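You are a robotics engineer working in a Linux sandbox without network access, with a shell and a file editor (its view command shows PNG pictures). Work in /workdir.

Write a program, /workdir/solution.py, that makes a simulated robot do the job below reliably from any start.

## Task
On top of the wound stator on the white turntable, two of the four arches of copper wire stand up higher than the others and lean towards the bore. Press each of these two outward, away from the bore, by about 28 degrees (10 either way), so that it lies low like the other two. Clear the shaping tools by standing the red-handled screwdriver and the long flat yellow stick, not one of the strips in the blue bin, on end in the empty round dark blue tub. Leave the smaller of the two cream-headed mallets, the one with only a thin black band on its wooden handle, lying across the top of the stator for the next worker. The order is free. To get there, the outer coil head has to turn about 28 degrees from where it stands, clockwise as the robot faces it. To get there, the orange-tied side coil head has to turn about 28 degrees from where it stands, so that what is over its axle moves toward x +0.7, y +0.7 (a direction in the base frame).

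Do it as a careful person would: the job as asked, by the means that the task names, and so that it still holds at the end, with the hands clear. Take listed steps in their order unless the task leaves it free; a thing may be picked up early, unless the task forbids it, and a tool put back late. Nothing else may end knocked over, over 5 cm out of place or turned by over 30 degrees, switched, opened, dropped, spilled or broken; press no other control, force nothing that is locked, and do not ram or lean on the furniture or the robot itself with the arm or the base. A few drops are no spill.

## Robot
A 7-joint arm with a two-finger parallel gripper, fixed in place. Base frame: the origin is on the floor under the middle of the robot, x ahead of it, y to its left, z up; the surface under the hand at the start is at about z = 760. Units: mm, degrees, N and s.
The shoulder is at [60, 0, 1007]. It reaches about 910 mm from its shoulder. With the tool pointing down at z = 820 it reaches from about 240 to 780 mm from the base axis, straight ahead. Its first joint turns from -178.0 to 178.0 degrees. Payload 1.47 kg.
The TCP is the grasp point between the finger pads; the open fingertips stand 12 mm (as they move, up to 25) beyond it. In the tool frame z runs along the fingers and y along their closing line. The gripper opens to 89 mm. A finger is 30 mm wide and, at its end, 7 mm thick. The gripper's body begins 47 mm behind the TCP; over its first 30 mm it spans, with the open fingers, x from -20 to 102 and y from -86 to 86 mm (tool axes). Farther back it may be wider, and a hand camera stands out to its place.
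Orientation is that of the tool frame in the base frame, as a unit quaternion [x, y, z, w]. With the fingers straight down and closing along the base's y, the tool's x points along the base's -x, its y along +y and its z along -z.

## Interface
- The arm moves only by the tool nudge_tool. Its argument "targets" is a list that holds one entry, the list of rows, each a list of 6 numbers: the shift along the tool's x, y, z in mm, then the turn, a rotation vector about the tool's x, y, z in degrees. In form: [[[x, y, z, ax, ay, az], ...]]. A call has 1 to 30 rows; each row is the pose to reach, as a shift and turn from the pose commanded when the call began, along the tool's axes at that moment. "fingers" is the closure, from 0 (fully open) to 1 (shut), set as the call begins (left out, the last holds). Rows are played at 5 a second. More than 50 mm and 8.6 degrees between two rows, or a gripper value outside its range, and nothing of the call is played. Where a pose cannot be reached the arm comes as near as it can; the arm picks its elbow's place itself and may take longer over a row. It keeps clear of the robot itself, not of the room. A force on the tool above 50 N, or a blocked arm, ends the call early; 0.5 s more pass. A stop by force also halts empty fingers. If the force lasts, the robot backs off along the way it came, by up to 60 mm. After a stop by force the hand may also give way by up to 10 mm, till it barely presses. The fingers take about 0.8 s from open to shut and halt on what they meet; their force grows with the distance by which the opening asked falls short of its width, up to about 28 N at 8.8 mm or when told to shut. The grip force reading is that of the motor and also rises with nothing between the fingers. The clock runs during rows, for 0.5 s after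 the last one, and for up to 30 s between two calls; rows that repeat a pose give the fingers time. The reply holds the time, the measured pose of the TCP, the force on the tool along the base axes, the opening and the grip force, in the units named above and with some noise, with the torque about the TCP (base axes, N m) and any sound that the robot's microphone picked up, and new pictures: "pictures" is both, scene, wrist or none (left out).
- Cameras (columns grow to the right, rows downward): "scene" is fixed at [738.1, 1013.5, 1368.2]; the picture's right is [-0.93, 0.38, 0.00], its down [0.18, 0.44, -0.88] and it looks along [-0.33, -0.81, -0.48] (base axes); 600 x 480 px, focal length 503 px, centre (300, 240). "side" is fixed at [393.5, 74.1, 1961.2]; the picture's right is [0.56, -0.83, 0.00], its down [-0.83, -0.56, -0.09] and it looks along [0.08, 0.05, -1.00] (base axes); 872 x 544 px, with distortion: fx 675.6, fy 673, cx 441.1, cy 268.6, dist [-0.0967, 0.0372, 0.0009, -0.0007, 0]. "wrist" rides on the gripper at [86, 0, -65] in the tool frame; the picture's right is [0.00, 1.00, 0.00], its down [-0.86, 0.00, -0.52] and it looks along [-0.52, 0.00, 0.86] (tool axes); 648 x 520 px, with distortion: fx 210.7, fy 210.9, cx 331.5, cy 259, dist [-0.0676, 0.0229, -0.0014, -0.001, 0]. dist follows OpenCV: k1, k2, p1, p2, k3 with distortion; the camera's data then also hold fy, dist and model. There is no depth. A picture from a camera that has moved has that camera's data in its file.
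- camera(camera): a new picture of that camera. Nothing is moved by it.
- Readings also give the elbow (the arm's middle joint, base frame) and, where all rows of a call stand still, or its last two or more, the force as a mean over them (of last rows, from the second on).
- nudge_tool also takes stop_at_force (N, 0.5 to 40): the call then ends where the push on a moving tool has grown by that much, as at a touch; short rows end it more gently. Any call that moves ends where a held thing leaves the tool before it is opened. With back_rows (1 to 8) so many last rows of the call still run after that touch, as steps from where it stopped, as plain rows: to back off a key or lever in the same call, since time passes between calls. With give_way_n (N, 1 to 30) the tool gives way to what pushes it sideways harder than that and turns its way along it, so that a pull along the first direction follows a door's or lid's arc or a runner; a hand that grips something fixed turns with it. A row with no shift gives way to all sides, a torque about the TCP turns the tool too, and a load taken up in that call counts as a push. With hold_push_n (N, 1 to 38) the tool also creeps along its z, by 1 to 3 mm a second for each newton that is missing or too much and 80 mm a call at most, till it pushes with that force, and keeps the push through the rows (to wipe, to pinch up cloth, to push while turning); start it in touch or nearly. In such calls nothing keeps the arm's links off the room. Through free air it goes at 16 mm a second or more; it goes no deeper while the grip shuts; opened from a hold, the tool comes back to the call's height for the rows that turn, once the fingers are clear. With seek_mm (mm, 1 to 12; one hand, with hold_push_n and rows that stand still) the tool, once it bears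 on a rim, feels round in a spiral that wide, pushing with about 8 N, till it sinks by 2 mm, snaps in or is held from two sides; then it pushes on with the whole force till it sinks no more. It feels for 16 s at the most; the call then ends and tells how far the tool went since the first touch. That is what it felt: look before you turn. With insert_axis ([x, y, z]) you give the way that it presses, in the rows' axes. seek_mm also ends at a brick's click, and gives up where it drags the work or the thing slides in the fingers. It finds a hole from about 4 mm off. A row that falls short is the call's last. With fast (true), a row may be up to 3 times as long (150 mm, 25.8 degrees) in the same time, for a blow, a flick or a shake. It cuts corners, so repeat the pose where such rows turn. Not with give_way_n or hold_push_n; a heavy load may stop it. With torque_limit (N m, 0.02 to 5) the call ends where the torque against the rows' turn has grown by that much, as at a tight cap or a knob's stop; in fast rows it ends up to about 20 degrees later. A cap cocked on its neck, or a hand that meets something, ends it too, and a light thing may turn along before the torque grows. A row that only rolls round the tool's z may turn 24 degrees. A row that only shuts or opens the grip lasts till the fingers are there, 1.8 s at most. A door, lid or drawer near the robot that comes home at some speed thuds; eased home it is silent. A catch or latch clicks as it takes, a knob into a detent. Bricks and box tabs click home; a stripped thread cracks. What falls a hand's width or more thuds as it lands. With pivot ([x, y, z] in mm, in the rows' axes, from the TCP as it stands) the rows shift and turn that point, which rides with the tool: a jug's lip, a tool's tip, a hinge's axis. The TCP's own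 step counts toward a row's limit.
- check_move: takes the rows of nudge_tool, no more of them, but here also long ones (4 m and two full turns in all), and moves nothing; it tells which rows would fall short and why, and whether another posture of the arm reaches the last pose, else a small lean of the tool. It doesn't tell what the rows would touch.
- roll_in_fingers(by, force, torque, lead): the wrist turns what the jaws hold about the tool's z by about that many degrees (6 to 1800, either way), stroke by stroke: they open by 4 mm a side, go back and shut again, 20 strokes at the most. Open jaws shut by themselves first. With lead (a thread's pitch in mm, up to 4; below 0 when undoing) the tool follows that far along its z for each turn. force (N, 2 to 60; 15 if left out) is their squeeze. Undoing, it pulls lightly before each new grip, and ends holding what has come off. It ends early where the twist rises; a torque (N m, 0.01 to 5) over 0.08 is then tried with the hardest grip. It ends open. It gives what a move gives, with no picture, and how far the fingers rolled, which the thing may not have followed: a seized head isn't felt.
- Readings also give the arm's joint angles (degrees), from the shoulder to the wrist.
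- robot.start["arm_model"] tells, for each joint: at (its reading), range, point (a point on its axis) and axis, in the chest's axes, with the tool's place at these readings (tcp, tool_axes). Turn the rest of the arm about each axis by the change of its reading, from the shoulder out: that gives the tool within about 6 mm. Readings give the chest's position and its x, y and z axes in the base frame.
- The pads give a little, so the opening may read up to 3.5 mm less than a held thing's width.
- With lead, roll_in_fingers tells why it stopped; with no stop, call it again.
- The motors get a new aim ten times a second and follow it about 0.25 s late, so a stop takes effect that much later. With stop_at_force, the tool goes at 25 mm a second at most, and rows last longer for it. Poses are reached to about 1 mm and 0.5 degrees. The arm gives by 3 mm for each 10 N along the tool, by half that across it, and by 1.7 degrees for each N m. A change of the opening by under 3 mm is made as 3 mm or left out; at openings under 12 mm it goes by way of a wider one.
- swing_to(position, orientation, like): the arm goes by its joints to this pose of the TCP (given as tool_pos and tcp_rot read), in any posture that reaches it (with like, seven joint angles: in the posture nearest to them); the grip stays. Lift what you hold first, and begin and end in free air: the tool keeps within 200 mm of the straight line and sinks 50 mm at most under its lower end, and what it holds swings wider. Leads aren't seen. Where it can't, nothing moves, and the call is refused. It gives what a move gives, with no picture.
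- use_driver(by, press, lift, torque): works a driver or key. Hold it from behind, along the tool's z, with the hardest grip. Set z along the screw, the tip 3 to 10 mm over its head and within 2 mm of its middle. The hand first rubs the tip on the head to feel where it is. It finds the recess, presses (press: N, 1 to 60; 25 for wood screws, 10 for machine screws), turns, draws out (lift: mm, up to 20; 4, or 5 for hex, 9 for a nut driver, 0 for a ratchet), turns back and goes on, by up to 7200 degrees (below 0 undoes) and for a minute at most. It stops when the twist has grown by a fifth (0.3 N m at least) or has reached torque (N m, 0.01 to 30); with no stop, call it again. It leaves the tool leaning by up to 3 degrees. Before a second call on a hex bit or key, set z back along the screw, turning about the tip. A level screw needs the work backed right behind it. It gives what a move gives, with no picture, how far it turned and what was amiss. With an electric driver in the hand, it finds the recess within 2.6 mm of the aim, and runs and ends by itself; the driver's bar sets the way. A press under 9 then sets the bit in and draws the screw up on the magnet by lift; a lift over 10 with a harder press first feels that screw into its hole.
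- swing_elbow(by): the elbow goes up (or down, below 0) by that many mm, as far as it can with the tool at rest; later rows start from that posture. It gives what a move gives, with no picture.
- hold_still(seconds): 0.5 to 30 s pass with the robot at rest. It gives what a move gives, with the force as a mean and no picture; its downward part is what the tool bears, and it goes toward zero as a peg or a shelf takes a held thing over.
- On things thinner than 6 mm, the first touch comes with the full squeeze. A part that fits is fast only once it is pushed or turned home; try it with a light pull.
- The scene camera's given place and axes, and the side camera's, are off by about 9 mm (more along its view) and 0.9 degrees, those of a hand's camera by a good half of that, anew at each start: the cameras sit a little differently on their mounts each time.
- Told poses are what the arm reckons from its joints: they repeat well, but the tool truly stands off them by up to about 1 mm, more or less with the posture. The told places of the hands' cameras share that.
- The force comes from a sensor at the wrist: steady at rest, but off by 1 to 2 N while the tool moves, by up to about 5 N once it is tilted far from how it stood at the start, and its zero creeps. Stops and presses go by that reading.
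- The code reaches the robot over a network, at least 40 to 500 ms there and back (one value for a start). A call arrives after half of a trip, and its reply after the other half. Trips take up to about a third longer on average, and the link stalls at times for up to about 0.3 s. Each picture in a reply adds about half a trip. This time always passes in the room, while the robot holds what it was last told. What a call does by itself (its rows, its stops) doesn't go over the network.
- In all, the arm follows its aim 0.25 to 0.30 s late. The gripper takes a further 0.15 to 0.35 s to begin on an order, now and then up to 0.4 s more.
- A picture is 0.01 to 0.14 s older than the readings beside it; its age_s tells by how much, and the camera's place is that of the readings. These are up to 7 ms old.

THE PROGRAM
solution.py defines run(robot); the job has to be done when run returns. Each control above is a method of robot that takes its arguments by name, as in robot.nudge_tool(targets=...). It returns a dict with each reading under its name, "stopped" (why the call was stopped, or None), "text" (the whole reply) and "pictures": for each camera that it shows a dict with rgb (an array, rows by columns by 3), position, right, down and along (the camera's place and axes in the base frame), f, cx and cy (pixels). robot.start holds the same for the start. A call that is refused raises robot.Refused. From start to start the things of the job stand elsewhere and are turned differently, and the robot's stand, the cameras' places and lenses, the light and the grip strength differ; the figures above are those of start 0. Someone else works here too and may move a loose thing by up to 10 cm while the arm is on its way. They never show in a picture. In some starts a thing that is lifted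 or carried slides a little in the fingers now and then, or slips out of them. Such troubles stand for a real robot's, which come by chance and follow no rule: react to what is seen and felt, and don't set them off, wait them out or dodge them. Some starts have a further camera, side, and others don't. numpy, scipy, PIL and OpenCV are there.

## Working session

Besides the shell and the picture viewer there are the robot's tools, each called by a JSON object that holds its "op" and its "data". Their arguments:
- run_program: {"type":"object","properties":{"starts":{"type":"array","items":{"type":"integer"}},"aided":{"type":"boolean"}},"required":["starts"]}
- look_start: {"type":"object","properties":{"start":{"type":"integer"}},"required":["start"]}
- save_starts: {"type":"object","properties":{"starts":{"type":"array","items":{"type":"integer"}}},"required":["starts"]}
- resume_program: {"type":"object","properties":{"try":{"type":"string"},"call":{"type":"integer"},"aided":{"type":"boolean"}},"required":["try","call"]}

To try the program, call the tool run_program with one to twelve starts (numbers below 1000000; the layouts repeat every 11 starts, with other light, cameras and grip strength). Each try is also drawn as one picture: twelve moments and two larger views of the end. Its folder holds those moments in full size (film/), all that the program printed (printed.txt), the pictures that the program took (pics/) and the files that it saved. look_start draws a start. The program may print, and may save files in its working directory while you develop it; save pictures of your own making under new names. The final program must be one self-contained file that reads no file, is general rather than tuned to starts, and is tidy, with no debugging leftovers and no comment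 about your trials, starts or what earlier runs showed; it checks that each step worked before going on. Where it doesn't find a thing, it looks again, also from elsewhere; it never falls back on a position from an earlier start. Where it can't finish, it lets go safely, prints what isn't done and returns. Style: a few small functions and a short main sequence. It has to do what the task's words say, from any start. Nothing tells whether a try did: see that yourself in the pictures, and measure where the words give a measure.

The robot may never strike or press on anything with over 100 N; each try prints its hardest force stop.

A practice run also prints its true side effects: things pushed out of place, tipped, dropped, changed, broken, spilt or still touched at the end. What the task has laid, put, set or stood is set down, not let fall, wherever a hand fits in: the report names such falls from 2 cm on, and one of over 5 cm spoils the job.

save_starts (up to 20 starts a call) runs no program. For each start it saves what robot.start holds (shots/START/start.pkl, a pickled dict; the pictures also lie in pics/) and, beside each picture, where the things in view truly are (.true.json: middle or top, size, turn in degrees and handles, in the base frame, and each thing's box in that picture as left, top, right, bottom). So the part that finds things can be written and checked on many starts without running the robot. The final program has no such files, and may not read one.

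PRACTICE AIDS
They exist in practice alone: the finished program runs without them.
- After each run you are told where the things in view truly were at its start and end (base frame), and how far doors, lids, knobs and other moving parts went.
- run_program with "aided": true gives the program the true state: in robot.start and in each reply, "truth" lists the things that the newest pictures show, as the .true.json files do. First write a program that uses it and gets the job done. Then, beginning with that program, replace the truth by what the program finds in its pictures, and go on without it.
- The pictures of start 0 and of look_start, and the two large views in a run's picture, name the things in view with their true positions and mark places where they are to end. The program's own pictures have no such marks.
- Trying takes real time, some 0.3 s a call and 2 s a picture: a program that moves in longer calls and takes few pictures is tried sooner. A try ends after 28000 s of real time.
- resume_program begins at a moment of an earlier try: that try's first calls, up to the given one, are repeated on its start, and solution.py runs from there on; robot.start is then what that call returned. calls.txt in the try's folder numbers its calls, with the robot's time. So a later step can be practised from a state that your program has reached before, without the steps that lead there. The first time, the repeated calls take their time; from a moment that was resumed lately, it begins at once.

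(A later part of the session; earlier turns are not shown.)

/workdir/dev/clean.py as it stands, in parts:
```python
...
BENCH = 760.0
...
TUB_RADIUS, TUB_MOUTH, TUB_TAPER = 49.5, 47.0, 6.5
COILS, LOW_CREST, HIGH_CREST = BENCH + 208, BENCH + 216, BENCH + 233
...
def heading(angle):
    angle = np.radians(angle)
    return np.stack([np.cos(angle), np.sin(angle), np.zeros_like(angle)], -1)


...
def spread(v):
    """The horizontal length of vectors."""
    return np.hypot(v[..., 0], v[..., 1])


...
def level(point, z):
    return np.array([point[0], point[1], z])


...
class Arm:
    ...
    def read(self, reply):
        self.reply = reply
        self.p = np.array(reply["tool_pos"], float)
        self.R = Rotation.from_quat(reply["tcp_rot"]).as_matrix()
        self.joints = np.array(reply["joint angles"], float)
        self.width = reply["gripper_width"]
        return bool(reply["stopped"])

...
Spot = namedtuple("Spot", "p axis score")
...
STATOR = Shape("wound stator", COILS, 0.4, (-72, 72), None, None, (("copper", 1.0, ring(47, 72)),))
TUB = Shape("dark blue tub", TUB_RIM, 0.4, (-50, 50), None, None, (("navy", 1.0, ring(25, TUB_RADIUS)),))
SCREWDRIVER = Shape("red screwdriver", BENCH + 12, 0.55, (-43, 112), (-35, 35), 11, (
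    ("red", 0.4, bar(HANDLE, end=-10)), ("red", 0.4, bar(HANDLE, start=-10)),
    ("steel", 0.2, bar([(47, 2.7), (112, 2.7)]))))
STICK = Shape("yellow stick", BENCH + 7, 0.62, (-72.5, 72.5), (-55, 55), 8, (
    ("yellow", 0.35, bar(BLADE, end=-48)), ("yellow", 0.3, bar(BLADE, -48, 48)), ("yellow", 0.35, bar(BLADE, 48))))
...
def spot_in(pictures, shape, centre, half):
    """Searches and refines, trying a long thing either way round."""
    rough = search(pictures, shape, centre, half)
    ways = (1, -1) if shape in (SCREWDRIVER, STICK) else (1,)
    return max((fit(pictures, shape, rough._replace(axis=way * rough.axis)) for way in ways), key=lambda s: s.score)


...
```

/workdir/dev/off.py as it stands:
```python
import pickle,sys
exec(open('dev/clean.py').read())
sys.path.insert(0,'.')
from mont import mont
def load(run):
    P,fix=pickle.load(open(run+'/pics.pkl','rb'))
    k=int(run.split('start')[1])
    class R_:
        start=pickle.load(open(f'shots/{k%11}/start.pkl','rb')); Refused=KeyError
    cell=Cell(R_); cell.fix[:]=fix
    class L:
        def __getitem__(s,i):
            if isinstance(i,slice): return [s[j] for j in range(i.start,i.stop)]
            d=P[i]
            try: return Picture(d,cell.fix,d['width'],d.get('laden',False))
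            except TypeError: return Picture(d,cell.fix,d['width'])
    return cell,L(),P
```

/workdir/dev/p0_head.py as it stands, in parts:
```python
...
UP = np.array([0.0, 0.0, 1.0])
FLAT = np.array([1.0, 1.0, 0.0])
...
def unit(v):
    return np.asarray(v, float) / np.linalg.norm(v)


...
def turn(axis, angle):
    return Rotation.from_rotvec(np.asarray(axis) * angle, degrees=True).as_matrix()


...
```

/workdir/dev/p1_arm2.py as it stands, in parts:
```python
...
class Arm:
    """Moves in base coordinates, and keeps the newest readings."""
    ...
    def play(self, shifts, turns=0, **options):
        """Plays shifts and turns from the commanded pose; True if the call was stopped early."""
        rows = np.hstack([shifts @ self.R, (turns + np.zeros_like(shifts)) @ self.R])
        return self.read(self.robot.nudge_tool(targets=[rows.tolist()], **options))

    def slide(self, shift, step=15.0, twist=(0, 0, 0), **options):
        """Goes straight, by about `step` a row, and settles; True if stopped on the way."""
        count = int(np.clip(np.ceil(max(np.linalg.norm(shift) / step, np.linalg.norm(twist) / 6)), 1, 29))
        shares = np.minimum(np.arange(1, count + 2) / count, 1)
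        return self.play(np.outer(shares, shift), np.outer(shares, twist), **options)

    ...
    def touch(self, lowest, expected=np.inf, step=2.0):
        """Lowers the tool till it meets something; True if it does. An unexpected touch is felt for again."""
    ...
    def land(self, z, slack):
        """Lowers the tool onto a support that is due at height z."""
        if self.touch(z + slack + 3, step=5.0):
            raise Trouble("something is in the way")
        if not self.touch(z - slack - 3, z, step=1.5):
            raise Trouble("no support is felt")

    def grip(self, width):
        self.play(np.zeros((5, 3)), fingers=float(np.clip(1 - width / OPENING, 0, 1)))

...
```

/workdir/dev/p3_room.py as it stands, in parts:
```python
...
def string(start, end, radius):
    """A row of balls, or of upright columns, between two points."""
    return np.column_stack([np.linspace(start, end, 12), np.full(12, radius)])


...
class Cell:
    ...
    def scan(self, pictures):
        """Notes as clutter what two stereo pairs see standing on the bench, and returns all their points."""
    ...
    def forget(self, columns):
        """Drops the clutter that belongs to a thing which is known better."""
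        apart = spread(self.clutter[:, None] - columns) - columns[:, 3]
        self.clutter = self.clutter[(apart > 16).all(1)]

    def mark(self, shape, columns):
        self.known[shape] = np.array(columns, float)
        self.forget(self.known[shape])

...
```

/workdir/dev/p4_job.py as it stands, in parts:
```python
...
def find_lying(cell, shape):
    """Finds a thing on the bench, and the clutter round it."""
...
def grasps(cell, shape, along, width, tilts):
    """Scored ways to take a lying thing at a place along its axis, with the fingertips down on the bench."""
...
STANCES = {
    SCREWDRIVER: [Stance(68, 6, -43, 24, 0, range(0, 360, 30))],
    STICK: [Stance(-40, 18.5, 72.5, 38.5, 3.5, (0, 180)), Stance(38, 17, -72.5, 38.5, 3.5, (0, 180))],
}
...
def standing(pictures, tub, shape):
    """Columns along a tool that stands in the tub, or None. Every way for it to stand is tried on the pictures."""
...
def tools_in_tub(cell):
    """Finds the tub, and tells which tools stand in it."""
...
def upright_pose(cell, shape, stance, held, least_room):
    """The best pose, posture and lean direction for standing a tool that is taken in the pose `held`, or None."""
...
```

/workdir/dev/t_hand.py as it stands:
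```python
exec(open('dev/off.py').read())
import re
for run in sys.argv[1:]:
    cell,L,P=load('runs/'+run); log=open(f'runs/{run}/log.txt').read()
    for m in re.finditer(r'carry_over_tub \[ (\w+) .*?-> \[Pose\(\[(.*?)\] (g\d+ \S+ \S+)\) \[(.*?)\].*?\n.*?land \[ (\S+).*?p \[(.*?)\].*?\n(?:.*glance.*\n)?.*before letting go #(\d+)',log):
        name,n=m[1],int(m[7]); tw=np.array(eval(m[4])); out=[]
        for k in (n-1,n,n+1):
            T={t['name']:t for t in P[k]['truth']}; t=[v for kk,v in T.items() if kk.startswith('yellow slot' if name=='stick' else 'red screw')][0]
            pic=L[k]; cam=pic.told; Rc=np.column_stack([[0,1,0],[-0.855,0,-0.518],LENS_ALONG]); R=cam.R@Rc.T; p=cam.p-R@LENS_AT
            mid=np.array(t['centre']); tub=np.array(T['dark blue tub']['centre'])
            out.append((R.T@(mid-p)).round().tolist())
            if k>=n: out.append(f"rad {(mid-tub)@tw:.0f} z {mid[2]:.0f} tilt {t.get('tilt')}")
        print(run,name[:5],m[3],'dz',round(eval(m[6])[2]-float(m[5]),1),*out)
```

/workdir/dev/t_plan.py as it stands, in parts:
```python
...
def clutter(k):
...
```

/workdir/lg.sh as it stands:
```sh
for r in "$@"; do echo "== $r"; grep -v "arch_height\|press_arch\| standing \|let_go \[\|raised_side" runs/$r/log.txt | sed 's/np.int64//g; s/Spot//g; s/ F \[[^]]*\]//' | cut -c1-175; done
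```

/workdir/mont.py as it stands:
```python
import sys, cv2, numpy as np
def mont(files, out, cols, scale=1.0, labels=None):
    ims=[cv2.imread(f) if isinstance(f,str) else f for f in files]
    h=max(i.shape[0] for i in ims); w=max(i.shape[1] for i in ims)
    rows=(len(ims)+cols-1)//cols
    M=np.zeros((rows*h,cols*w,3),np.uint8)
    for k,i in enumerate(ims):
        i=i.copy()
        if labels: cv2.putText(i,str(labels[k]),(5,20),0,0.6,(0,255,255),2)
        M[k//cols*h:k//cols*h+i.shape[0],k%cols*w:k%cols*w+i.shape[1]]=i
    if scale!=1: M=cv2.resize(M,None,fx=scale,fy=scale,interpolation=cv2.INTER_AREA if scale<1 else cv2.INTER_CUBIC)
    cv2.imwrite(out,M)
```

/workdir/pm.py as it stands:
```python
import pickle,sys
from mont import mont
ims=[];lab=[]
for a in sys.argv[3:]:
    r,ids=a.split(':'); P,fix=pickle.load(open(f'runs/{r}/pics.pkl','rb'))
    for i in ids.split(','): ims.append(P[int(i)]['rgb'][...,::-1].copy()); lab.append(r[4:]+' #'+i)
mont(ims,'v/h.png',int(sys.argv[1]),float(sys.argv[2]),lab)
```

```bash
cd /workdir; python dev/t_hand.py 022_start{11,13,14,15,16,17,18,19,20,21} | grep stick; for k in 11 12 13 14 15 16 17 18 19 20 21; do echo "= $k"; grep "!! pick_up\|!! carry\|!! land\|swing\|stop:\|!! lay\|!! press\|!! stand_tool" runs/022_start$k/log.txt | sed 's/Grasp(.*) *\] T/T/; s/ F \[[^]]*\]//' | cut -c1-150 | awk '!s[$1]++'; done
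```

```text
022_start11 stick g98 az-15 camz1.0 dz 0.4 [-40.0, 0.0, 16.0] [-41.0, -1.0, 16.0] rad 41 z 836 tilt 93 [-40.0, -2.0, 12.0] rad 45 z 836 tilt 96
022_start13 stick g89 az30 camz-1.0 dz -1.4 [39.0, -0.0, 25.0] [38.0, 0.0, 26.0] rad 41 z 836 tilt 93 [38.0, -0.0, 23.0] rad 44 z 836 tilt 96
022_start14 stick g90 az-15 camz-1.0 dz -0.8 [39.0, 0.0, 26.0] [39.0, 0.0, 26.0] rad 42 z 836 tilt 94 [39.0, 0.0, 23.0] rad 45 z 836 tilt 96
022_start15 stick g89 az-15 camz-1.0 dz 0.1 [39.0, -0.0, 26.0] [40.0, -0.0, 26.0] rad 39 z 836 tilt 93 [40.0, 1.0, 21.0] rad 44 z 836 tilt 97
022_start16 stick g98 az-15 camz1.0 dz -1.8 [-39.0, -1.0, 17.0] [-39.0, -0.0, 16.0] rad 38 z 836 tilt 91 [-39.0, 7.0, 11.0] rad 43 z 836 tilt 97
022_start17 stick g89 az-45 camz-1.0 dz -4.1 [36.0, -0.0, 29.0] [35.0, -0.0, 30.0] rad 38 z 836 tilt 97 [36.0, -0.0, 27.0] rad 41 z 835 tilt 101
022_start18 stick g88 az-0 camz-1.0 dz -3.3 [37.0, -0.0, 26.0] [36.0, -0.0, 29.0] rad 38 z 836 tilt 96 [56.0, -5.0, 54.0] rad 13 z 815 tilt 136
022_start19 stick g68 az15 camz-0.9 dz -0.5 [33.0, 0.0, 44.0] [33.0, 1.0, 43.0] rad 39 z 836 tilt 92 [34.0, -4.0, 39.0] rad 44 z 836 tilt 97
022_start20 stick g89 az-0 camz-1.0 dz 1.2 [39.0, -1.0, 27.0] [40.0, 1.0, 26.0] rad 39 z 836 tilt 93 [40.0, 2.0, 22.0] rad 43 z 836 tilt 97
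022_start21 stick g96 az-15 camz1.0 dz -1.7 [-38.0, 0.0, 16.0] [-38.0, 1.0, 16.0] rad 39 z 836 tilt 91 [-39.0, 7.0, 18.0] rad 37 z 836 tilt 90
= 11
= 12
200.7   refused swing, glided Pose([342, 429, 1024] g52 az45 camz0.1) [78.3, -15.5, -25.6, 139.8, -81.5, 10.6, -3.6]
273.3 !! stand_tool [ stick] Trouble('the hand has no room to take the yellow stick to the tub') | p [479.5, 468.1, 1059.8] w 88.8 
308.2 !! stand_tool [ stick] Trouble('the hand has no room to take the yellow stick to the tub') | p [481.8, 464.8, 1059.8] w 88.8 
344.2 !! stand_tool [ stick] Trouble('the hand has no room to take the yellow stick to the tub') | p [482.3, 465.6, 1060.0] w 88.8 
381.5 !! stand_tool [ stick] Trouble('the hand has no room to take the yellow stick to the tub') | p [481.7, 466.0, 1059.9] w 88.8 
417.5 !! stand_tool [ stick] Trouble('the hand has no room to take the yellow stick to the tub') | p [481.6, 465.8, 1059.7] w 88.8 
450.7 !! stand_tool [ stick] Trouble('the hand has no room to take the yellow stick to the tub') | p [481.5, 466.2, 1060.1] w 88.8 
484.0 !! stand_tool [ stick] Trouble('the hand has no room to take the yellow stick to the tub') | p [481.6, 465.8, 1059.9] w 88.8 
517.3 !! stand_tool [ stick] Trouble('the hand has no room to take the yellow stick to the tub') | p [482.0, 465.6, 1059.9] w 88.8 
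= 13
= 14
39.0   refused swing, glided Pose([427, -193, 1095] g51 az-24 camz0.8) [-24.7, -45.0, -3.5, 157.5, 2.0, 16.8, -5.8]
194.4 !! stand_tool [ screwdriver] Trouble('the hand has no room to take the red screwdriver to the tub') | p [593.4, 65.1, 895.0] w 46.1 
= 15
= 16
366.0 !! stand_tool [ stick] Trouble('the dark blue tub is not to be seen') | p [575.8, 343.8, 1060.3] w 88.8 
= 17
374.5   stop: stopped in row 4: the held thing left the tool; the commande | p [287.9, -628.7, 930.9] w 0.0
377.1 !! lay_mallet [] Trouble('the thing is not in the fingers') | p [374.3, -434.4, 1057.8] w 0.0 
= 18
= 19
42.6   refused swing, glided Pose([389, -204, 1060] g41 az-28 camz0.7) [-22.3, -48.0, -10.6, 157.9, -10.1, 28.9, 2.3]
400.0 !! stand_tool [ stick] Trouble('the dark blue tub is not to be seen') | p [488.4, -107.2, 1062.5] w 88.8 
480.5 !! stand_tool [ stick] Trouble('the dark blue tub is not to be seen') | p [488.4, -107.2, 1062.6] w 88.8 
563.9 !! stand_tool [ stick] Trouble('the dark blue tub is not to be seen') | p [488.8, -107.3, 1062.0] w 88.8 
639.8 !! stand_tool [ stick] Trouble('the dark blue tub is not to be seen') | p [488.4, -107.2, 1062.6] w 88.8 
723.6 !! stand_tool [ stick] Trouble('the dark blue tub is not to be seen') | p [488.0, -112.0, 1062.5] w 88.8 
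806.6 !! stand_tool [ stick] Trouble('the dark blue tub is not to be seen') | p [488.7, -106.5, 1062.2] w 88.8 
888.5 !! stand_tool [ stick] Trouble('the dark blue tub is not to be seen') | p [488.9, -107.1, 1062.3] w 88.8 
= 20
= 21
```

```bash
cd /workdir; cat > dev/t_tub.py <<'E'
import re,sys,pickle,numpy as np
for run in sys.argv[1:]:
    P,fix=pickle.load(open(f'runs/{run}/pics.pkl','rb')); out=[]
    for m in re.finditer(r'spot_in \[\[#(\d+) #\d+ #(\d+)\] tub .*?-> Spot\(\[(.*?)\].* s (\S+)\)',open(f'runs/{run}/log.txt').read()):
        t=[t for t in P[int(m[2])]['truth'] if t['name']=='dark blue tub'][0]
        e=np.array(eval(m[3]))[:2]-t['centre'][:2]; out.append(f"#{m[1]}({e[0]:.1f},{e[1]:.1f}){m[4]}")
    print(run,fix.round(1),*out[:7])
E
python dev/t_tub.py 022_start{11,12,13,14,15,16,17,18,19,20,21} 015_start{1,3,5,7,8,9}
```

```text
022_start11 [-6.7 -6.2 -1.3 -0.3 -0.3  0.2] #12(0.4,-1.3)0.71 #22(1.0,-1.0)0.63 #25(0.9,-0.8)0.64 #35(0.5,-0.8)0.54
022_start12 [ 1.9  0.2 -5.2  0.3 -0.2  0.1] #12(0.5,-0.6)0.66 #22(0.5,-0.4)0.57 #25(0.6,-0.5)0.58 #32(0.2,-0.3)0.57 #39(0.6,-0.8)0.57 #46(0.2,-0.8)0.57 #53(0.4,-1.3)0.58
022_start13 [-0.9  2.8  0.7 -0.1 -0.   0.4] #12(0.4,0.0)0.68 #22(0.5,0.0)0.62 #25(0.5,0.0)0.62 #35(0.5,0.5)0.56
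022_start14 [ 1.9 -3.3 -5.5  0.1  0.  -0.1] #12(0.7,-2.0)0.69 #22(0.5,-2.1)0.71 #32(0.8,-1.9)0.60 #35(0.5,-1.6)0.59 #45(1.0,-1.3)0.48
022_start15 [ 2.4  3.3 -4.3 -0.8 -0.1 -0.2] #12(-0.7,-1.0)0.67 #22(-0.5,-1.0)0.57 #25(0.0,-1.4)0.57 #35(0.0,-1.3)0.53
022_start16 [ 6.1  4.  -5.  -0.5 -0.1 -0.9] #12(0.8,-1.3)0.64 #22(1.2,-1.0)0.52 #25(1.4,-0.8)0.50 #35(0.9,-0.3)0.36 #42(0.5,0.1)0.30 #45(210.0,187.8)0.04 #53(220.3,178.5)0.07
022_start17 [-1.9 -5.3 -7.  -0.6 -0.5 -0.5] #12(-0.7,-0.6)0.68 #20(-0.3,0.2)0.67 #25(0.3,-0.2)0.55 #28(0.3,-0.2)0.56 #38(0.4,-0.3)0.45
022_start18 [ 3.9  6.9 -2.8 -0.  -0.2  0.1] #12(0.2,-0.3)0.73 #22(0.4,0.0)0.67 #25(0.5,-0.4)0.68 #35(0.6,0.2)0.57
022_start19 [ 0.4  1.6 -5.   0.3  0.3 -0.3] #12(-1.2,-2.0)0.57 #22(-0.8,-1.3)0.50 #25(-0.9,-1.6)0.50 #35(-0.1,-0.5)0.37 #42(288.8,-32.5)0.04 #45(-0.5,0.2)0.40 #53(-0.5,-0.4)0.36
022_start20 [-2.6  0.7  0.2 -0.2  0.2  0.2] #12(-1.0,-1.9)0.70 #22(-0.4,-2.0)0.60 #25(-0.4,-1.9)0.60 #35(-0.6,-1.7)0.52
022_start21 [  4.   -1.7 -10.7  -0.1   0.3  -0.1] #12(0.7,0.1)0.61 #22(0.8,-0.2)0.60 #25(1.0,0.1)0.61 #35(1.2,0.3)0.60
015_start1 [ 0.6 -3.5  4.8 -0.1 -0.8  0. ] #12(1.0,-1.4)0.70 #22(1.1,-0.8)0.62 #25(0.9,-1.1)0.63 #35(1.7,-1.5)0.50
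015_start3 [ 3.  -2.4 12.9 -0.3 -0.4 -0.1] #12(0.8,-1.3)0.68 #22(0.7,-1.5)0.69 #32(0.9,-1.3)0.68 #41(0.6,-1.4)0.70 #51(0.6,-1.8)0.68 #61(0.9,-2.0)0.63 #64(0.7,-1.7)0.62
015_start5 [-0.3  5.9 -4.5  0.3 -0.1 -0.1] #12(0.6,-1.6)0.66 #20(0.8,-1.3)0.67 #30(1.3,-1.3)0.65 #33(1.1,-1.4)0.65 #41(1.3,-1.4)0.63 #51(0.9,-1.0)0.57
015_start7 [ 3.9  3.9  6.3  0.3 -0.1  0. ] #12(0.1,-1.3)0.73 #22(0.5,-0.7)0.67 #25(0.3,-0.8)0.68 #35(0.7,0.1)0.58
015_start8 [ 0.9  5.5  9.2 -0.2  0.8  0.4] #12(-2.1,-0.1)0.66 #21(-2.2,0.0)0.66 #31(-1.9,0.2)0.62 #34(-2.0,0.1)0.62 #44(-1.1,0.3)0.54
015_start9 [ 1.5  1.7  5.3 -0.5  0.3  0.3] #12(-1.5,0.2)0.65 #22(-1.7,0.3)0.58 #25(-1.7,0.7)0.57 #35(-1.1,1.1)0.49
```

```bash
cd /workdir; for k in 16 19 21 18 11; do grep -A3 "carry_over_tub \[ stick" runs/022_start$k/log.txt | head -4 | cut -c1-220 | sed 's/Pose(.*) *\] *->/->/'; python - <<E
import pickle
P,fix=pickle.load(open('runs/022_start$k/pics.pkl','rb'))
for k in (33,34):
    print(k,[(t['name'][:6],t['centre'],t['yaw'],t['tilt']) for t in P[k]['truth'] if t['name'].startswith(('yellow slot','dark blue tub'))])
E
done; python pm.py 4 0.7 022_start16:33,34,35,42 022_start19:33,34,35,45
```

```text
272.2 carry_over_tub [ stick foot72.5 -> [Pose([368, 364, 874] g98 az-15 camz1.0) [-1.0, 0.3, 0.0]] | p [377.4, 360.1, 983.8] F [-0.2, -2.5, -0.6] w 18.8
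280.3 land [ 874.2 12] -> None | p [378.1, 360.8, 872.4] F [-0.1, -2.7, 0.5] w 18.8
287.5   before letting go #33 [80.0, 37.5, 2.3, 122.9, -86.6, 100.7, 160.4] room 20
289.8 let_go [] -> None | p [367.8, 363.1, 872.4] F [-0.4, -2.9, -0.5] w 40.4
33 [('dark b', [424.0, 349.0, 803.0], -18.0, 0), ('yellow', [389.0, 358.0, 836.0], 169.0, 91)]
34 [('dark b', [424.0, 349.0, 803.0], -18.0, 0), ('yellow', [382.0, 353.0, 836.0], -156.0, 97)]
295.8 carry_over_tub [ stick foot72.5 -> [Pose([471, -54, 884] g68 az15 camz-0.9) [-1.0, -0.3, 0.0]] | p [480.8, -49.9, 994.1] F [0.5, -0.5, -0.4] w 18.8
304.0 land [ 883.7 12] -> None | p [481.6, -49.9, 883.2] F [0.7, -0.3, 0.2] w 18.8
311.9   before letting go #33 [-18.9, -11.7, -1.6, 163.5, 132.5, 46.8, 21.8] room 16
314.1 let_go [] -> None | p [471.8, -52.6, 883.0] F [0.5, -0.3, -0.3] w 40.9
33 [('dark b', [535.0, -35.0, 803.0], -106.0, 0), ('yellow', [499.0, -45.0, 836.0], -141.0, 92)]
34 [('dark b', [535.0, -35.0, 803.0], -106.0, 0), ('yellow', [496.0, -51.0, 836.0], -122.0, 97)]
324.1 carry_over_tub [ stick foot72.5 -> [Pose([391, 349, 874] g96 az-15 camz1.0) [-1.0, 0.3, 0.0]] | p [400.4, 345.8, 984.2] F [0.6, 2.4, -0.1] w 18.7
332.8 land [ 874.0 12] -> None | p [401.2, 345.4, 872.3] F [0.8, 2.5, 0.5] w 18.7
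340.9   before letting go #33 [70.0, 36.1, 8.9, 125.3, -91.7, 101.8, 161.1] room 21
343.4 let_go [] -> None | p [391.0, 348.2, 872.2] F [0.8, 2.5, -0.2] w 40.5
33 [('dark b', [447.0, 333.0, 803.0], -93.0, 0), ('yellow', [411.0, 343.0, 836.0], -179.0, 91)]
34 [('dark b', [447.0, 333.0, 803.0], -93.0, 0), ('yellow', [411.0, 337.0, 836.0], -104.0, 90)]
324.8 carry_over_tub [ stick foot72.5 -> [Pose([296, 326, 876] g88 az-0 camz-1.0) [-1.0, 0.0, 0.0]] | p [306.0, 325.2, 986.4] F [1.2, 0.8, -0.3] w 18.7
335.1 land [ 876.5 12] -> None | p [306.1, 325.4, 873.2] F [1.4, 1.1, 1.3] w 18.7
343.3   before letting go #33 [88.3, 19.5, 3.3, 146.3, -88.7, 90.0, -14.2] room 7
346.0 let_go [] -> None | p [296.2, 325.7, 872.8] F [1.4, 1.0, 0.0] w 40.6
33 [('dark b', [362.0, 326.0, 803.0], -11.0, 0), ('yellow', [324.0, 326.0, 836.0], 180.0, 96)]
34 [('dark b', [362.0, 326.0, 803.0], -11.0, 0), ('yellow', [349.0, 322.0, 815.0], 173.0, 136)]
267.3 carry_over_tub [ stick foot72.5 -> [Pose([399, 326, 873] g98 az-15 camz1.0) [-1.0, 0.3, 0.0]] | p [408.7, 322.7, 983.6] F [-0.2, 0.8, -0.1] w 18.8
275.3 land [ 873.3 12] -> None | p [408.5, 322.9, 873.7] F [-0.4, 0.5, 0.7] w 18.8
282.3   before letting go #33 [67.6, 35.3, 9.5, 129.0, -93.6, 103.4, 163.3] room 24
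284.3 let_go [] -> None | p [399.2, 324.9, 873.6] F [-0.3, 0.5, 0.3] w 40.9
33 [('dark b', [459.0, 310.0, 803.0], 89.0, 0), ('yellow', [421.0, 319.0, 836.0], 161.0, 93)]
34 [('dark b', [459.0, 310.0, 803.0], 89.0, 0), ('yellow', [417.0, 321.0, 836.0], 158.0, 96)]
```

View /workdir/v/h.png

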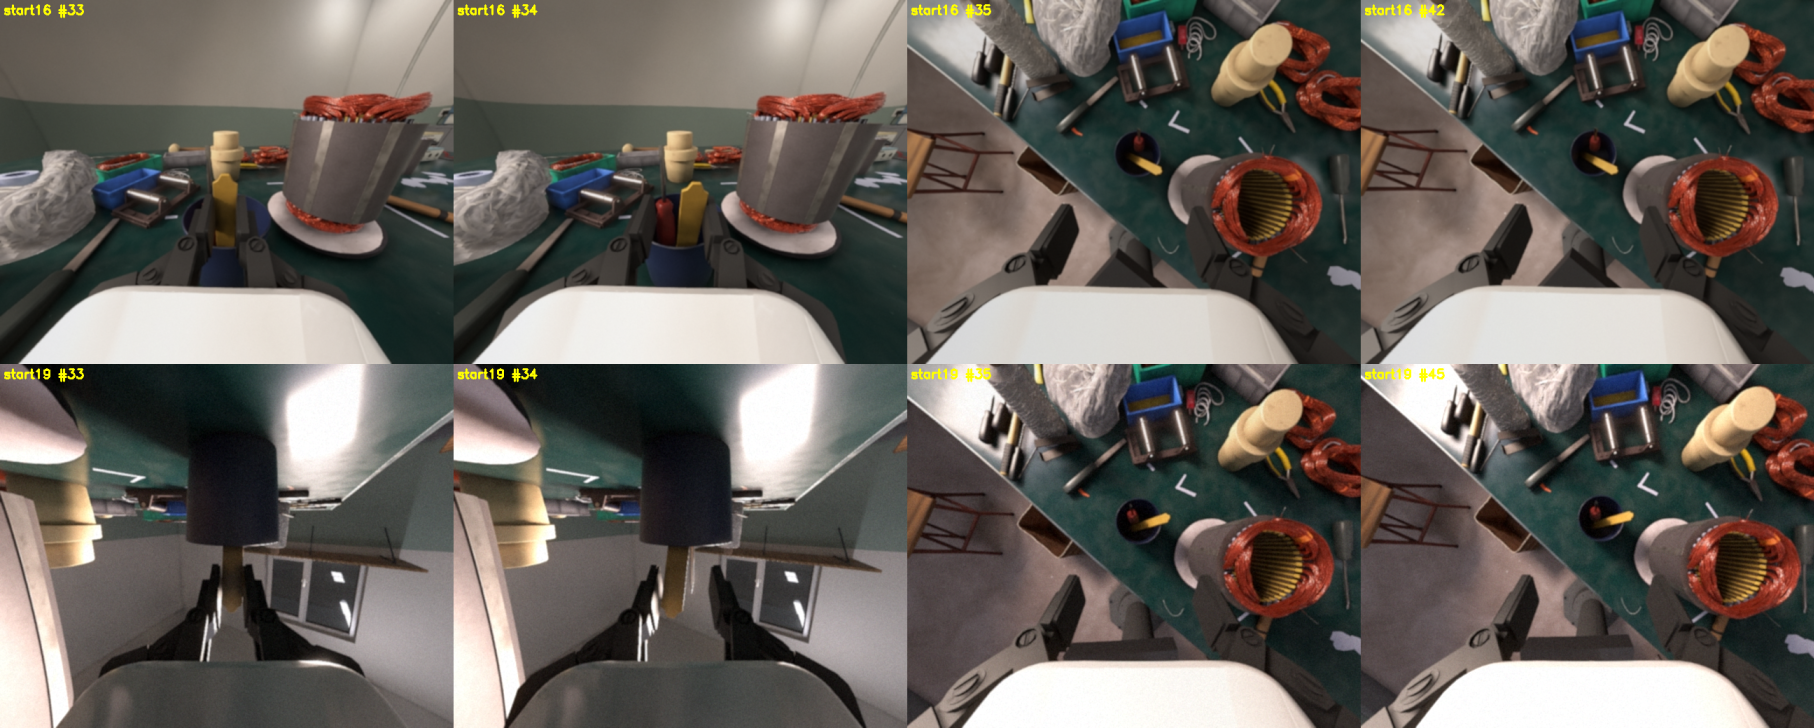

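```bash
cd /workdir; for n in stick screwdriver mallet; do echo $n; for r in runs/022_* runs/015_*; do grep -m1 "spot_in .* $n .*130\]" $r/log.txt | sed 's/.*-> Spot(\[[^,]*,[^,]*, \([^]]*\)\] yaw [^ ]* sl \([^ ]*\) s \([^)]*\).*/\1\/\2\/\3/' | tr '\n' ' '; done; echo; done; python - <<'E'
import pickle
P,fix=pickle.load(open('runs/022_start16/pics.pkl','rb'))
for t in P[11]['truth']:
    if t['name'].startswith(('yellow slot','red scr','small nylon')): print(t)
E
sh lg.sh 022_start12 | sed -n 5,22p
```

```text
stick
767.7/4.9/0.94 770.4/4.1/0.93 770.0/5.0/0.95 771.5/6.2/0.94 765.9/5.8/0.94 774.4/4.3/0.91 768.5/5.9/0.93 771.0/5.1/0.94 775.1/4.8/0.89 772.3/5.6/0.95 765.6/3.2/0.94 769.9/4.7/0.95 767.6/4.2/0.94 767.8/8.3/0.96 769.0/5.5/0.94 764.0/6.6/0.94 767.3/5.1/0.94 
screwdriver
771.9/-3.6/0.95 775.6/-3.2/0.95 772.5/-5.1/0.96 773.4/-5.4/0.91 773.3/-3.3/0.97 776.0/-2.8/0.93 773.6/-2.9/0.94 776.3/-2.6/0.90 778.0/-5.0/0.89 774.1/-5.2/0.94 771.5/-5.0/0.85 776.7/-4.5/0.95 772.3/-3.6/0.94 771.7/-4.4/0.85 773.9/-2.5/0.91 771.4/-3.7/0.91 773.0/-3.7/0.96 
mallet
781.5/-5.7/0.87 783.7/-6.3/0.85 779.4/-5.2/0.85 781.3/-4.9/0.76 779.3/-5.6/0.88 785.4/-6.7/0.81 782.8/-6.5/0.84 783.4/-5.4/0.87 784.8/-6.8/0.81 780.8/-5.1/0.87 777.1/-5.5/0.80 782.5/-5.3/0.86 781.3/-6.4/0.85 774.7/-4.4/0.80 783.3/-5.2/0.87 778.1/-5.4/0.88 780.3/-5.7/0.86 
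{'name': 'red screwdriver', 'centre': [326.0, 371.0, 769.0], 'size': [155.0, 24.0, 23.0], 'yaw': -96.0, 'tilt': 2, 'foot_top_z': [755.0, 784.0]}
{'name': 'yellow slot stick', 'centre': [486.0, 537.0, 769.0], 'size': [145.0, 19.0, 3.0], 'yaw': -85.0, 'tilt': 6, 'foot_top_z': [760.0, 778.0]}
{'name': 'small nylon mallet', 'centre': [521.0, -54.0, 774.0], 'size': [291.0, 60.0, 38.0], 'yaw': -154.0, 'tilt': 3, 'foot_top_z': [748.0, 800.0]}
150.6 spot_in [[#12 #13 #14] tub [452.0, 376.0, 845.0] 130] -> ([453.5, 376.4, 845.0] yaw 0 sl 0.0 s 0.66) 
150.6 tools_in_tub [] -> [] 
163.8 spot_in [[#15 #16 #17] screwdriver [330.0, 470.0, 772.0] 130] -> ([329.9, 469.5, 775.6] yaw -122 sl -3.2 s 0.95) 
163.8 plan_standing [ screwdriver] -> [foot-43 Grasp((68, 1, (-30)) [52, 16, 0, 131, -131, -4, -54])] 
178.1   glance [#18] ([330.2, 468.7, 775.6] yaw -123 sl -3.2 s 0.65) off 0.9
183.5 land [ 789.2 4] -> None | p [288.4, 403.6, 789.1] w 28.5
190.4 pick_up [ screwdriver Grasp((68, 1, (-30)) [52, 16, 0, 131, -131, -4, -54])] -> Pose([288, 404, 791] g30 az58 camz-0.5) | p [288.4, 403.5, 856.0] w 6.4
200.7   refused swing, glided Pose([342, 429, 1024] g52 az45 camz0.1) [78.3, -15.5, -25.6, 139.8, -81.5, 10.6, -3.6]
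205.1   glance [#19] ([453.5, 375.8, 845.0] yaw 0 sl 0.0 s 0.78) off 0.6
214.9 carry_over_tub [ screwdriver foot-43 Pose([288, 404, 791] g30 az58 camz-0.5)] -> [Pose([433, 339, 884] g63 az45 camz0.9) [-0.3, -1.0, 0.0]] | p [436.7, 349.0, 993.3] w 6
223.1 land [ 883.8 12] -> None | p [435.9, 349.2, 883.7] w 6.4
230.9   before letting go #20 [25.9, 21.5, 14.4, 155.9, -3.3, -60.1, -5.7] room 27
234.2   after letting go #21
249.9 spot_in [[#22 #23 #24] tub [453.5, 376.4, 845.0] 130] -> ([453.5, 376.6, 845.0] yaw 0 sl 0.0 s 0.57) 
249.9 tools_in_tub [] -> [screwdriver] 
249.9 stand_tool [ screwdriver] -> None | p [473.2, 334.9, 1059.8] w 88.8
260.4 spot_in [[#25 #26 #27] tub [453.5, 376.6, 845.0] 130] -> ([453.6, 376.5, 845.0] yaw 0 sl 0.0 s 0.58) 
260.4 tools_in_tub [] -> [screwdriver] 
```

```bash
cd /workdir; cat > dev/x1.py <<'E'

def run(robot):
    arm = Arm(robot)
    T = {}
    def look():
        arm.play(np.zeros((1, 3)), pictures="wrist")
        for t in arm.reply["truth"]: T[t["name"]] = t
        s, tub = T["yellow slot stick"], T["dark blue tub"]
        d = np.array(s["centre"]) - tub["centre"]
        return d @ toward, s["tilt"] - 90, np.array(s["centre"]), f"rad {d @ toward:.1f} side {d @ np.cross(UP, toward):.1f} tilt {s['tilt'] - 90} yaw {s['yaw']:.0f} tub {tub['centre'][:2]} {tub['tilt']}"
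    toward = -unit(arm.R[:, 2] * FLAT)
    arm.land(arm.p[2] - 110, 12)
    for offset, top in TRIALS:
        lean = np.degrees(np.arctan((top - offset) / 81))
        arm.slide(UP * 3)
        rad, tilt, mid, _ = look()
        foot = mid - 72.5 * (turn(np.cross(UP, toward), tilt) @ UP)
        now = rad - 72.5 * np.sin(np.radians(tilt))
        R = turn(np.cross(UP, toward), lean - tilt)
        p = foot + R @ (arm.p - foot) + (offset - now) * toward
        arm.slide(p - arm.p, 3, np.cross(UP, toward) * (lean - tilt))
        arm.touch(arm.p[2] - 8, arm.p[2] - 3, step=1.0)
        a = look()[3]
        arm.grip(arm.width + 4)
        arm.grip(arm.width + 18)
        rad, tilt, mid, b = look()
        print(offset, top, a, "=>", b)
        if tilt > 35: return
        arm.grip(0)
E
mk(){ cat dev/p0_head.py dev/p1_arm2.py > solution.py; echo "TRIALS=$1" >> solution.py; cat dev/x1.py >> solution.py; }; mk "[(35,44),(35,41),(36,39),(35,46),(32,46),(32,41),(30,44),(34,48),(28,44),(30,41),(26,44),(35,50),(24,44)]"
```

```text
(no output)
```

{"op": "resume_program", "data": {"try": "015_start5", "call": 194, "aided": true}}

```text
start 5: the program ran to its end; ended at 594 s after 119 calls; force stops 0; side effects: slot stick is still touched; picture: runs/023_start5/film.png
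truly, at the start (base frame, mm): outer coil head middle [501.0, 118.0, 971.0], turned to -28.0 degrees (shut -30.0, open 14.0); orange-tied side coil head middle [494.0, 174.0, 973.0], turned to -28.0 degrees (shut -30.0, open 14.0); red screwdriver middle [326.0, 371.0, 769.0], turned -96.0 degrees; dark blue tub middle [423.0, 348.0, 803.0], turned -18.0 degrees; yellow slot stick middle [486.0, 537.0, 769.0], turned -85.0 degrees; small nylon mallet middle [521.0, -54.0, 774.0], turned -154.0 degrees; wound stator middle [468.0, 148.0, 872.0], turned -135.0 degrees; inner coil head middle [438.0, 182.0, 964.0], turned to -0.0 degrees (shut -30.0, open 36.0); untied side coil head middle [438.0, 118.0, 964.0], turned to -0.0 degrees (shut -30.0, open 14.0); thread offcut middle [290.0, 127.0, 761.0]
truly, at the end (base frame, mm): outer coil head middle [509.0, 111.0, 962.0], turned to -0.0 degrees (shut -30.0, open 14.0); orange-tied side coil head middle [502.0, 182.0, 964.0], turned to -1.8 degrees (shut -30.0, open 14.0); red screwdriver middle [434.0, 341.0, 841.0], turned -9.0 degrees; dark blue tub middle [407.0, 347.0, 803.0], turned -28.0 degrees; yellow slot stick middle [368.0, 361.0, 835.0], turned 164.0 degrees; small nylon mallet middle [521.0, -54.0, 774.0], turned -154.0 degrees; wound stator middle [468.0, 148.0, 872.0], turned -135.0 degrees; orange tie scrap middle [372.0, 527.0, 760.0], its own corners [[367.0, 543.0, 760.0], [367.0, 528.0, 760.0], [377.0, 511.0, 760.0], [376.0, 543.0, 760.0]], 100% lying open; inner coil head middle [439.0, 182.0, 964.0], turned to -0.2 degrees (shut -30.0, open 36.0); flat file middle [449.0, 551.0, 767.0], turned -7.0 degrees; paper offcut middle [550.0, 436.0, 760.0], its own corners [[547.0, 448.0, 760.0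], [545.0, 424.0, 760.0], [553.0, 424.0, 760.0], [555.0, 447.0, 760.0]], 100% lying open; bent paper strip middle [572.0, 329.0, 760.0], its own corners [[551.0, 346.0, 760.0], [569.0, 289.0, 760.0], [577.0, 292.0, 760.0], [598.0, 352.0, 760.0]], 100% lying open; turntable middle [470.0, 150.0, 776.0], turned to -0.1 degrees (shut 0.0, open 360.0); turntable base middle [470.0, 150.0, 765.0], turned -90.0 degrees; thread offcut middle [290.0, 127.0, 761.0]; untied side coil head middle [438.0, 118.0, 964.0], turned to -0.3 degrees (shut -30.0, open 14.0)
truly, parts that move: outer coil head turns from -30 (shut) to 14 (open) degrees: -28 at the start, -28 to -0 on the way, -0 at the end; orange-tied side coil head turns from -30 (shut) to 14 (open) degrees: -28 at the start, -28 to -1.8 on the way, -1.8 at the end; inner coil head turns from -30 (shut) to 36 (open) degrees: -0 at the start, -0.2 to -0 on the way, -0.2 at the end; untied side coil head turns from -30 (shut) to 14 (open) degrees: -0 at the start, -0.3 to -0 on the way, -0.3 at the end; turntable turns from 0 (shut) to 360 (open) degrees: -0.1 at the start, -0.1 to -0.1 on the way, -0.1 at the end; cradle roller turns from 0 (shut) to 360 (open) degrees: -0 at the start, -0 to -0 on the way, -0 at the end
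35 44 rad 42.2 side 1.0 tilt 7 yaw 164 tub [423.0, 348.0] 0 => rad 42.2 side 1.0 tilt 7 yaw 165 tub [423.0, 348.0] 0
35 41 rad 40.0 side 1.5 tilt 4 yaw 166 tub [423.0, 348.0] 0 => rad 43.2 side 1.3 tilt 6 yaw 167 tub [423.0, 348.0] 0
36 39 rad 38.8 side 2.2 tilt 2 yaw 160 tub [423.0, 348.0] 0 => rad 42.2 side 1.0 tilt 6 yaw 154 tub [423.0, 348.0] 0
35 46 rad 42.4 side 0.1 tilt 7 yaw 163 tub [421.0, 347.0] 0 => rad 42.4 side 0.1 tilt 8 yaw 163 tub [421.0, 347.0] 0
32 46 rad 41.7 side -1.2 tilt 10 yaw 163 tub [418.0, 346.0] 0 => rad 41.7 side -1.2 tilt 10 yaw 163 tub [418.0, 346.0] 0
32 41 rad 39.8 side -1.7 tilt 7 yaw 164 tub [418.0, 346.0] 0 => rad 42.0 side -2.1 tilt 9 yaw 164 tub [418.0, 346.0] 0
30 44 rad 41.7 side -1.2 tilt 9 yaw 164 tub [418.0, 347.0] 0 => rad 41.7 side -1.2 tilt 9 yaw 164 tub [418.0, 347.0] 0
34 48 rad 42.3 side -3.1 tilt 10 yaw 164 tub [413.0, 346.0] 0 => rad 42.0 side -2.1 tilt 12 yaw 164 tub [413.0, 346.0] 0
28 44 rad 41.3 side -3.3 tilt 11 yaw 163 tub [413.0, 346.0] 0 => rad 42.3 side -3.1 tilt 11 yaw 163 tub [413.0, 346.0] 0
30 41 rad 39.1 side -2.9 tilt 8 yaw 165 tub [413.0, 346.0] 0 => rad 42.0 side -2.1 tilt 11 yaw 167 tub [413.0, 346.0] 0
26 44 rad 41.3 side -3.3 tilt 13 yaw 165 tub [413.0, 346.0] 0 => rad 41.3 side -3.3 tilt 13 yaw 165 tub [413.0, 346.0] 0
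35 50 rad 41.3 side -3.3 tilt 10 yaw 164 tub [407.0, 347.0] 0 => rad 41.3 side -3.3 tilt 12 yaw 165 tub [407.0, 347.0] 0
24 44 rad 41.3 side -3.3 tilt 14 yaw 164 tub [407.0, 347.0] 0 => rad 41.3 side -3.3 tilt 14 yaw 164 tub [407.0, 347.0] 0
```

```bash
cd /workdir; grep "standing \[\[#2[25]" runs/022_start12/log.txt | cut -c1-200; grep -m3 "stick \[\|plan_standing \[ stick" runs/022_start12/log.txt | cut -c1-200; cat > /tmp/a.py <<'E'
exec(open('dev/off.py').read())
cell,L,P=load('runs/022_start12'); arm=cell.arm
import re
log=open('runs/022_start12/log.txt').read()
cell.seen[STATOR]=Spot(np.array([470,148,968.]),heading(0),1)
cell.mark(STATOR, [[470,148,HIGH_CREST, 83], [470,148, BENCH + 24, 102]])
tub=np.array([453.6,376.5,845]); cell.seen[TUB]=Spot(tub,heading(0),1); cell.mark(TUB,[[*tub,TUB_RADIUS]])
for i in (12,15,22): cell.scan(L[i:i+3])
cell.forget(string([352,505,772],[270,375,772],14))
c=standing(L[25:28],tub,SCREWDRIVER); print(c[[0,-1]]); cell.mark(SCREWDRIVER,c); cell.scan(L[25:28])
cell.scan(L[28:31]); spot=spot_in(L[28:31],STICK,np.array([486,537,767.]),130); cell.seen[STICK]=spot
cell.forget(string(*(spot.p+np.outer(STICK.ends,spot.axis)),11))
for stance in STANCES[STICK]:
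  for score,g in grasps(cell,STICK,stance.along,stance.width,np.sign(stance.foot)*np.array([0,10,20,30])):
    print(round(score,1),g.key, [upright_pose(cell,STICK,stance,g.pose,r) is not None for r in (7,2,-2,-6)])
print(cell.clutter[spread(cell.clutter-[*tub,0])<260].round().astype(int)[:,:3].tolist()[:0])
import matplotlib; matplotlib.use('Agg'); import matplotlib.pyplot as plt
plt.figure(figsize=(7,6)); plt.scatter(*cell.clutter[:,:2].T,c=cell.clutter[:,2],s=6); plt.colorbar()
for k in cell.known.values(): plt.scatter(*k[:,:2].T,c='r',s=10)
plt.xlim(150,750); plt.ylim(100,700); plt.savefig('v/h.png',dpi=90)
E
python /tmp/a.py
```

```text
249.9 standing [[#22 #23 #24] [453.5, 376.6, 845.0] screwdriver] -> [446.0, 369.0, 764.0, 11.0]..[438.0, 361.0, 919.0, 11.0] 
249.9 standing [[#22 #23 #24] [453.5, 376.6, 845.0] stick] -> None 
260.4 standing [[#25 #26 #27] [453.6, 376.5, 845.0] screwdriver] -> [438.0, 360.0, 764.0, 11.0]..[445.0, 368.0, 919.0, 11.0] 
260.4 standing [[#25 #26 #27] [453.6, 376.5, 845.0] stick] -> None 
273.3 spot_in [[#28 #29 #30] stick [485.5, 541.5, 767.0] 130] -> Spot([486.1, 537.8, 770.4] yaw 95 sl 4.1 s 0.93) 
273.3 plan_standing [ stick] -> None 
273.3 plan_standing [ stick] -> None 
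[[437.6        360.5        764.          11.        ]
 [445.23572276 368.13572276 918.62338593  11.        ]]
15.9 ('yellow stick', -40, 1, np.float64(0.0)) [False, False, False, True]
15.5 ('yellow stick', -40, 1, np.float64(10.0)) [True, True, True, True]
-0.5 ('yellow stick', -40, 1, np.float64(20.0)) [True, True, True, True]
5.1 ('yellow stick', -40, -1, np.float64(0.0)) [True, True, True, True]
[]Traceback (most recent call last):
  File "/tmp/a.py", line 17, in <module>
    import matplotlib; matplotlib.use('Agg'); import matplotlib.pyplot as plt
    ^^^^^^^^^^^^^^^^^
ModuleNotFoundError: No module named 'matplotlib'
```

```bash
cd /workdir; sh lg.sh 022_start12 | head -4; cat > /tmp/a.py <<'E'
exec(open('dev/off.py').read())
cell,L,P=load('runs/022_start12'); arm=cell.arm
cell.seen[STATOR]=spot_in(L[4:7],STATOR,np.array([470,148,968.]),130); c=cell.seen[STATOR].p
cell.mark(STATOR, [[*level(c,HIGH_CREST), 83], [*level(c, BENCH + 24), 102]])
cell.scan(L[7:12])
seq=iter([12,15,22,25,28])
def locate(cell,shape):
    i=next(seq); guess={TUB:[453,376,845.],SCREWDRIVER:[330,470,772.],STICK:[486,537,767.]}[shape]
    cell.seen[shape]=spot_in(L[i:i+3],shape,np.array(guess),130); return L[i:i+3]
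tools_in_tub(cell); find_lying(cell,SCREWDRIVER); tools_in_tub(cell); tools_in_tub(cell); find_lying(cell,STICK)
for stance in STANCES[STICK]:
  for score,g in grasps(cell,STICK,stance.along,stance.width,np.sign(stance.foot)*np.array([0,10,20,30])):
    print(round(score,1),g.key, [upright_pose(cell,STICK,stance,g.pose,r) is not None for r in (7,2,-2,-6)])
im=np.full((900,900,3),255,np.uint8)
f=lambda p:(int((700-p[1])*1.5),int((750-p[0])*1.5))
for q in cell.clutter[np.argsort(cell.clutter[:,2])]: cv2.circle(im,f(q),5,cv2.applyColorMap(np.uint8([[np.clip((q[2]-760)*1.2,0,255)]]),cv2.COLORMAP_JET)[0,0].tolist(),-1)
for k in cell.known.values():
    for q in k: cv2.circle(im,f(q),int(q[3]*1.5),(0,0,0),1)
s=cell.seen[STICK]; cv2.line(im,f(s.p-72*s.axis),f(s.p+72*s.axis),(0,200,200),4)
cv2.imwrite('v/h.png',im)
E
python /tmp/a.py
```

```text
== 022_start12
23.7 spot_in [[#4 #5 #6] stator [466.0, 146.0, 968.0] 130] -> ([472.9, 146.7, 968.0] yaw 0 sl 0.0 s 0.59) 
42.8 spot_in [[#7 #8 #9 #10 #11] stator [472.9, 146.7, 968.0] 40] -> ([469.7, 146.7, 968.0] yaw 0 sl 0.0 s 0.64) 
138.6 press_coil_heads [] -> None | p [508.4, 181.3, 1042.2] w 0.0
15.9 ('yellow stick', -40, 1, np.float64(0.0)) [False, False, False, False]
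15.5 ('yellow stick', -40, 1, np.float64(10.0)) [False, False, False, True]
-0.5 ('yellow stick', -40, 1, np.float64(20.0)) [False, False, False, True]
5.1 ('yellow stick', -40, -1, np.float64(0.0)) [False, False, False, False]
```

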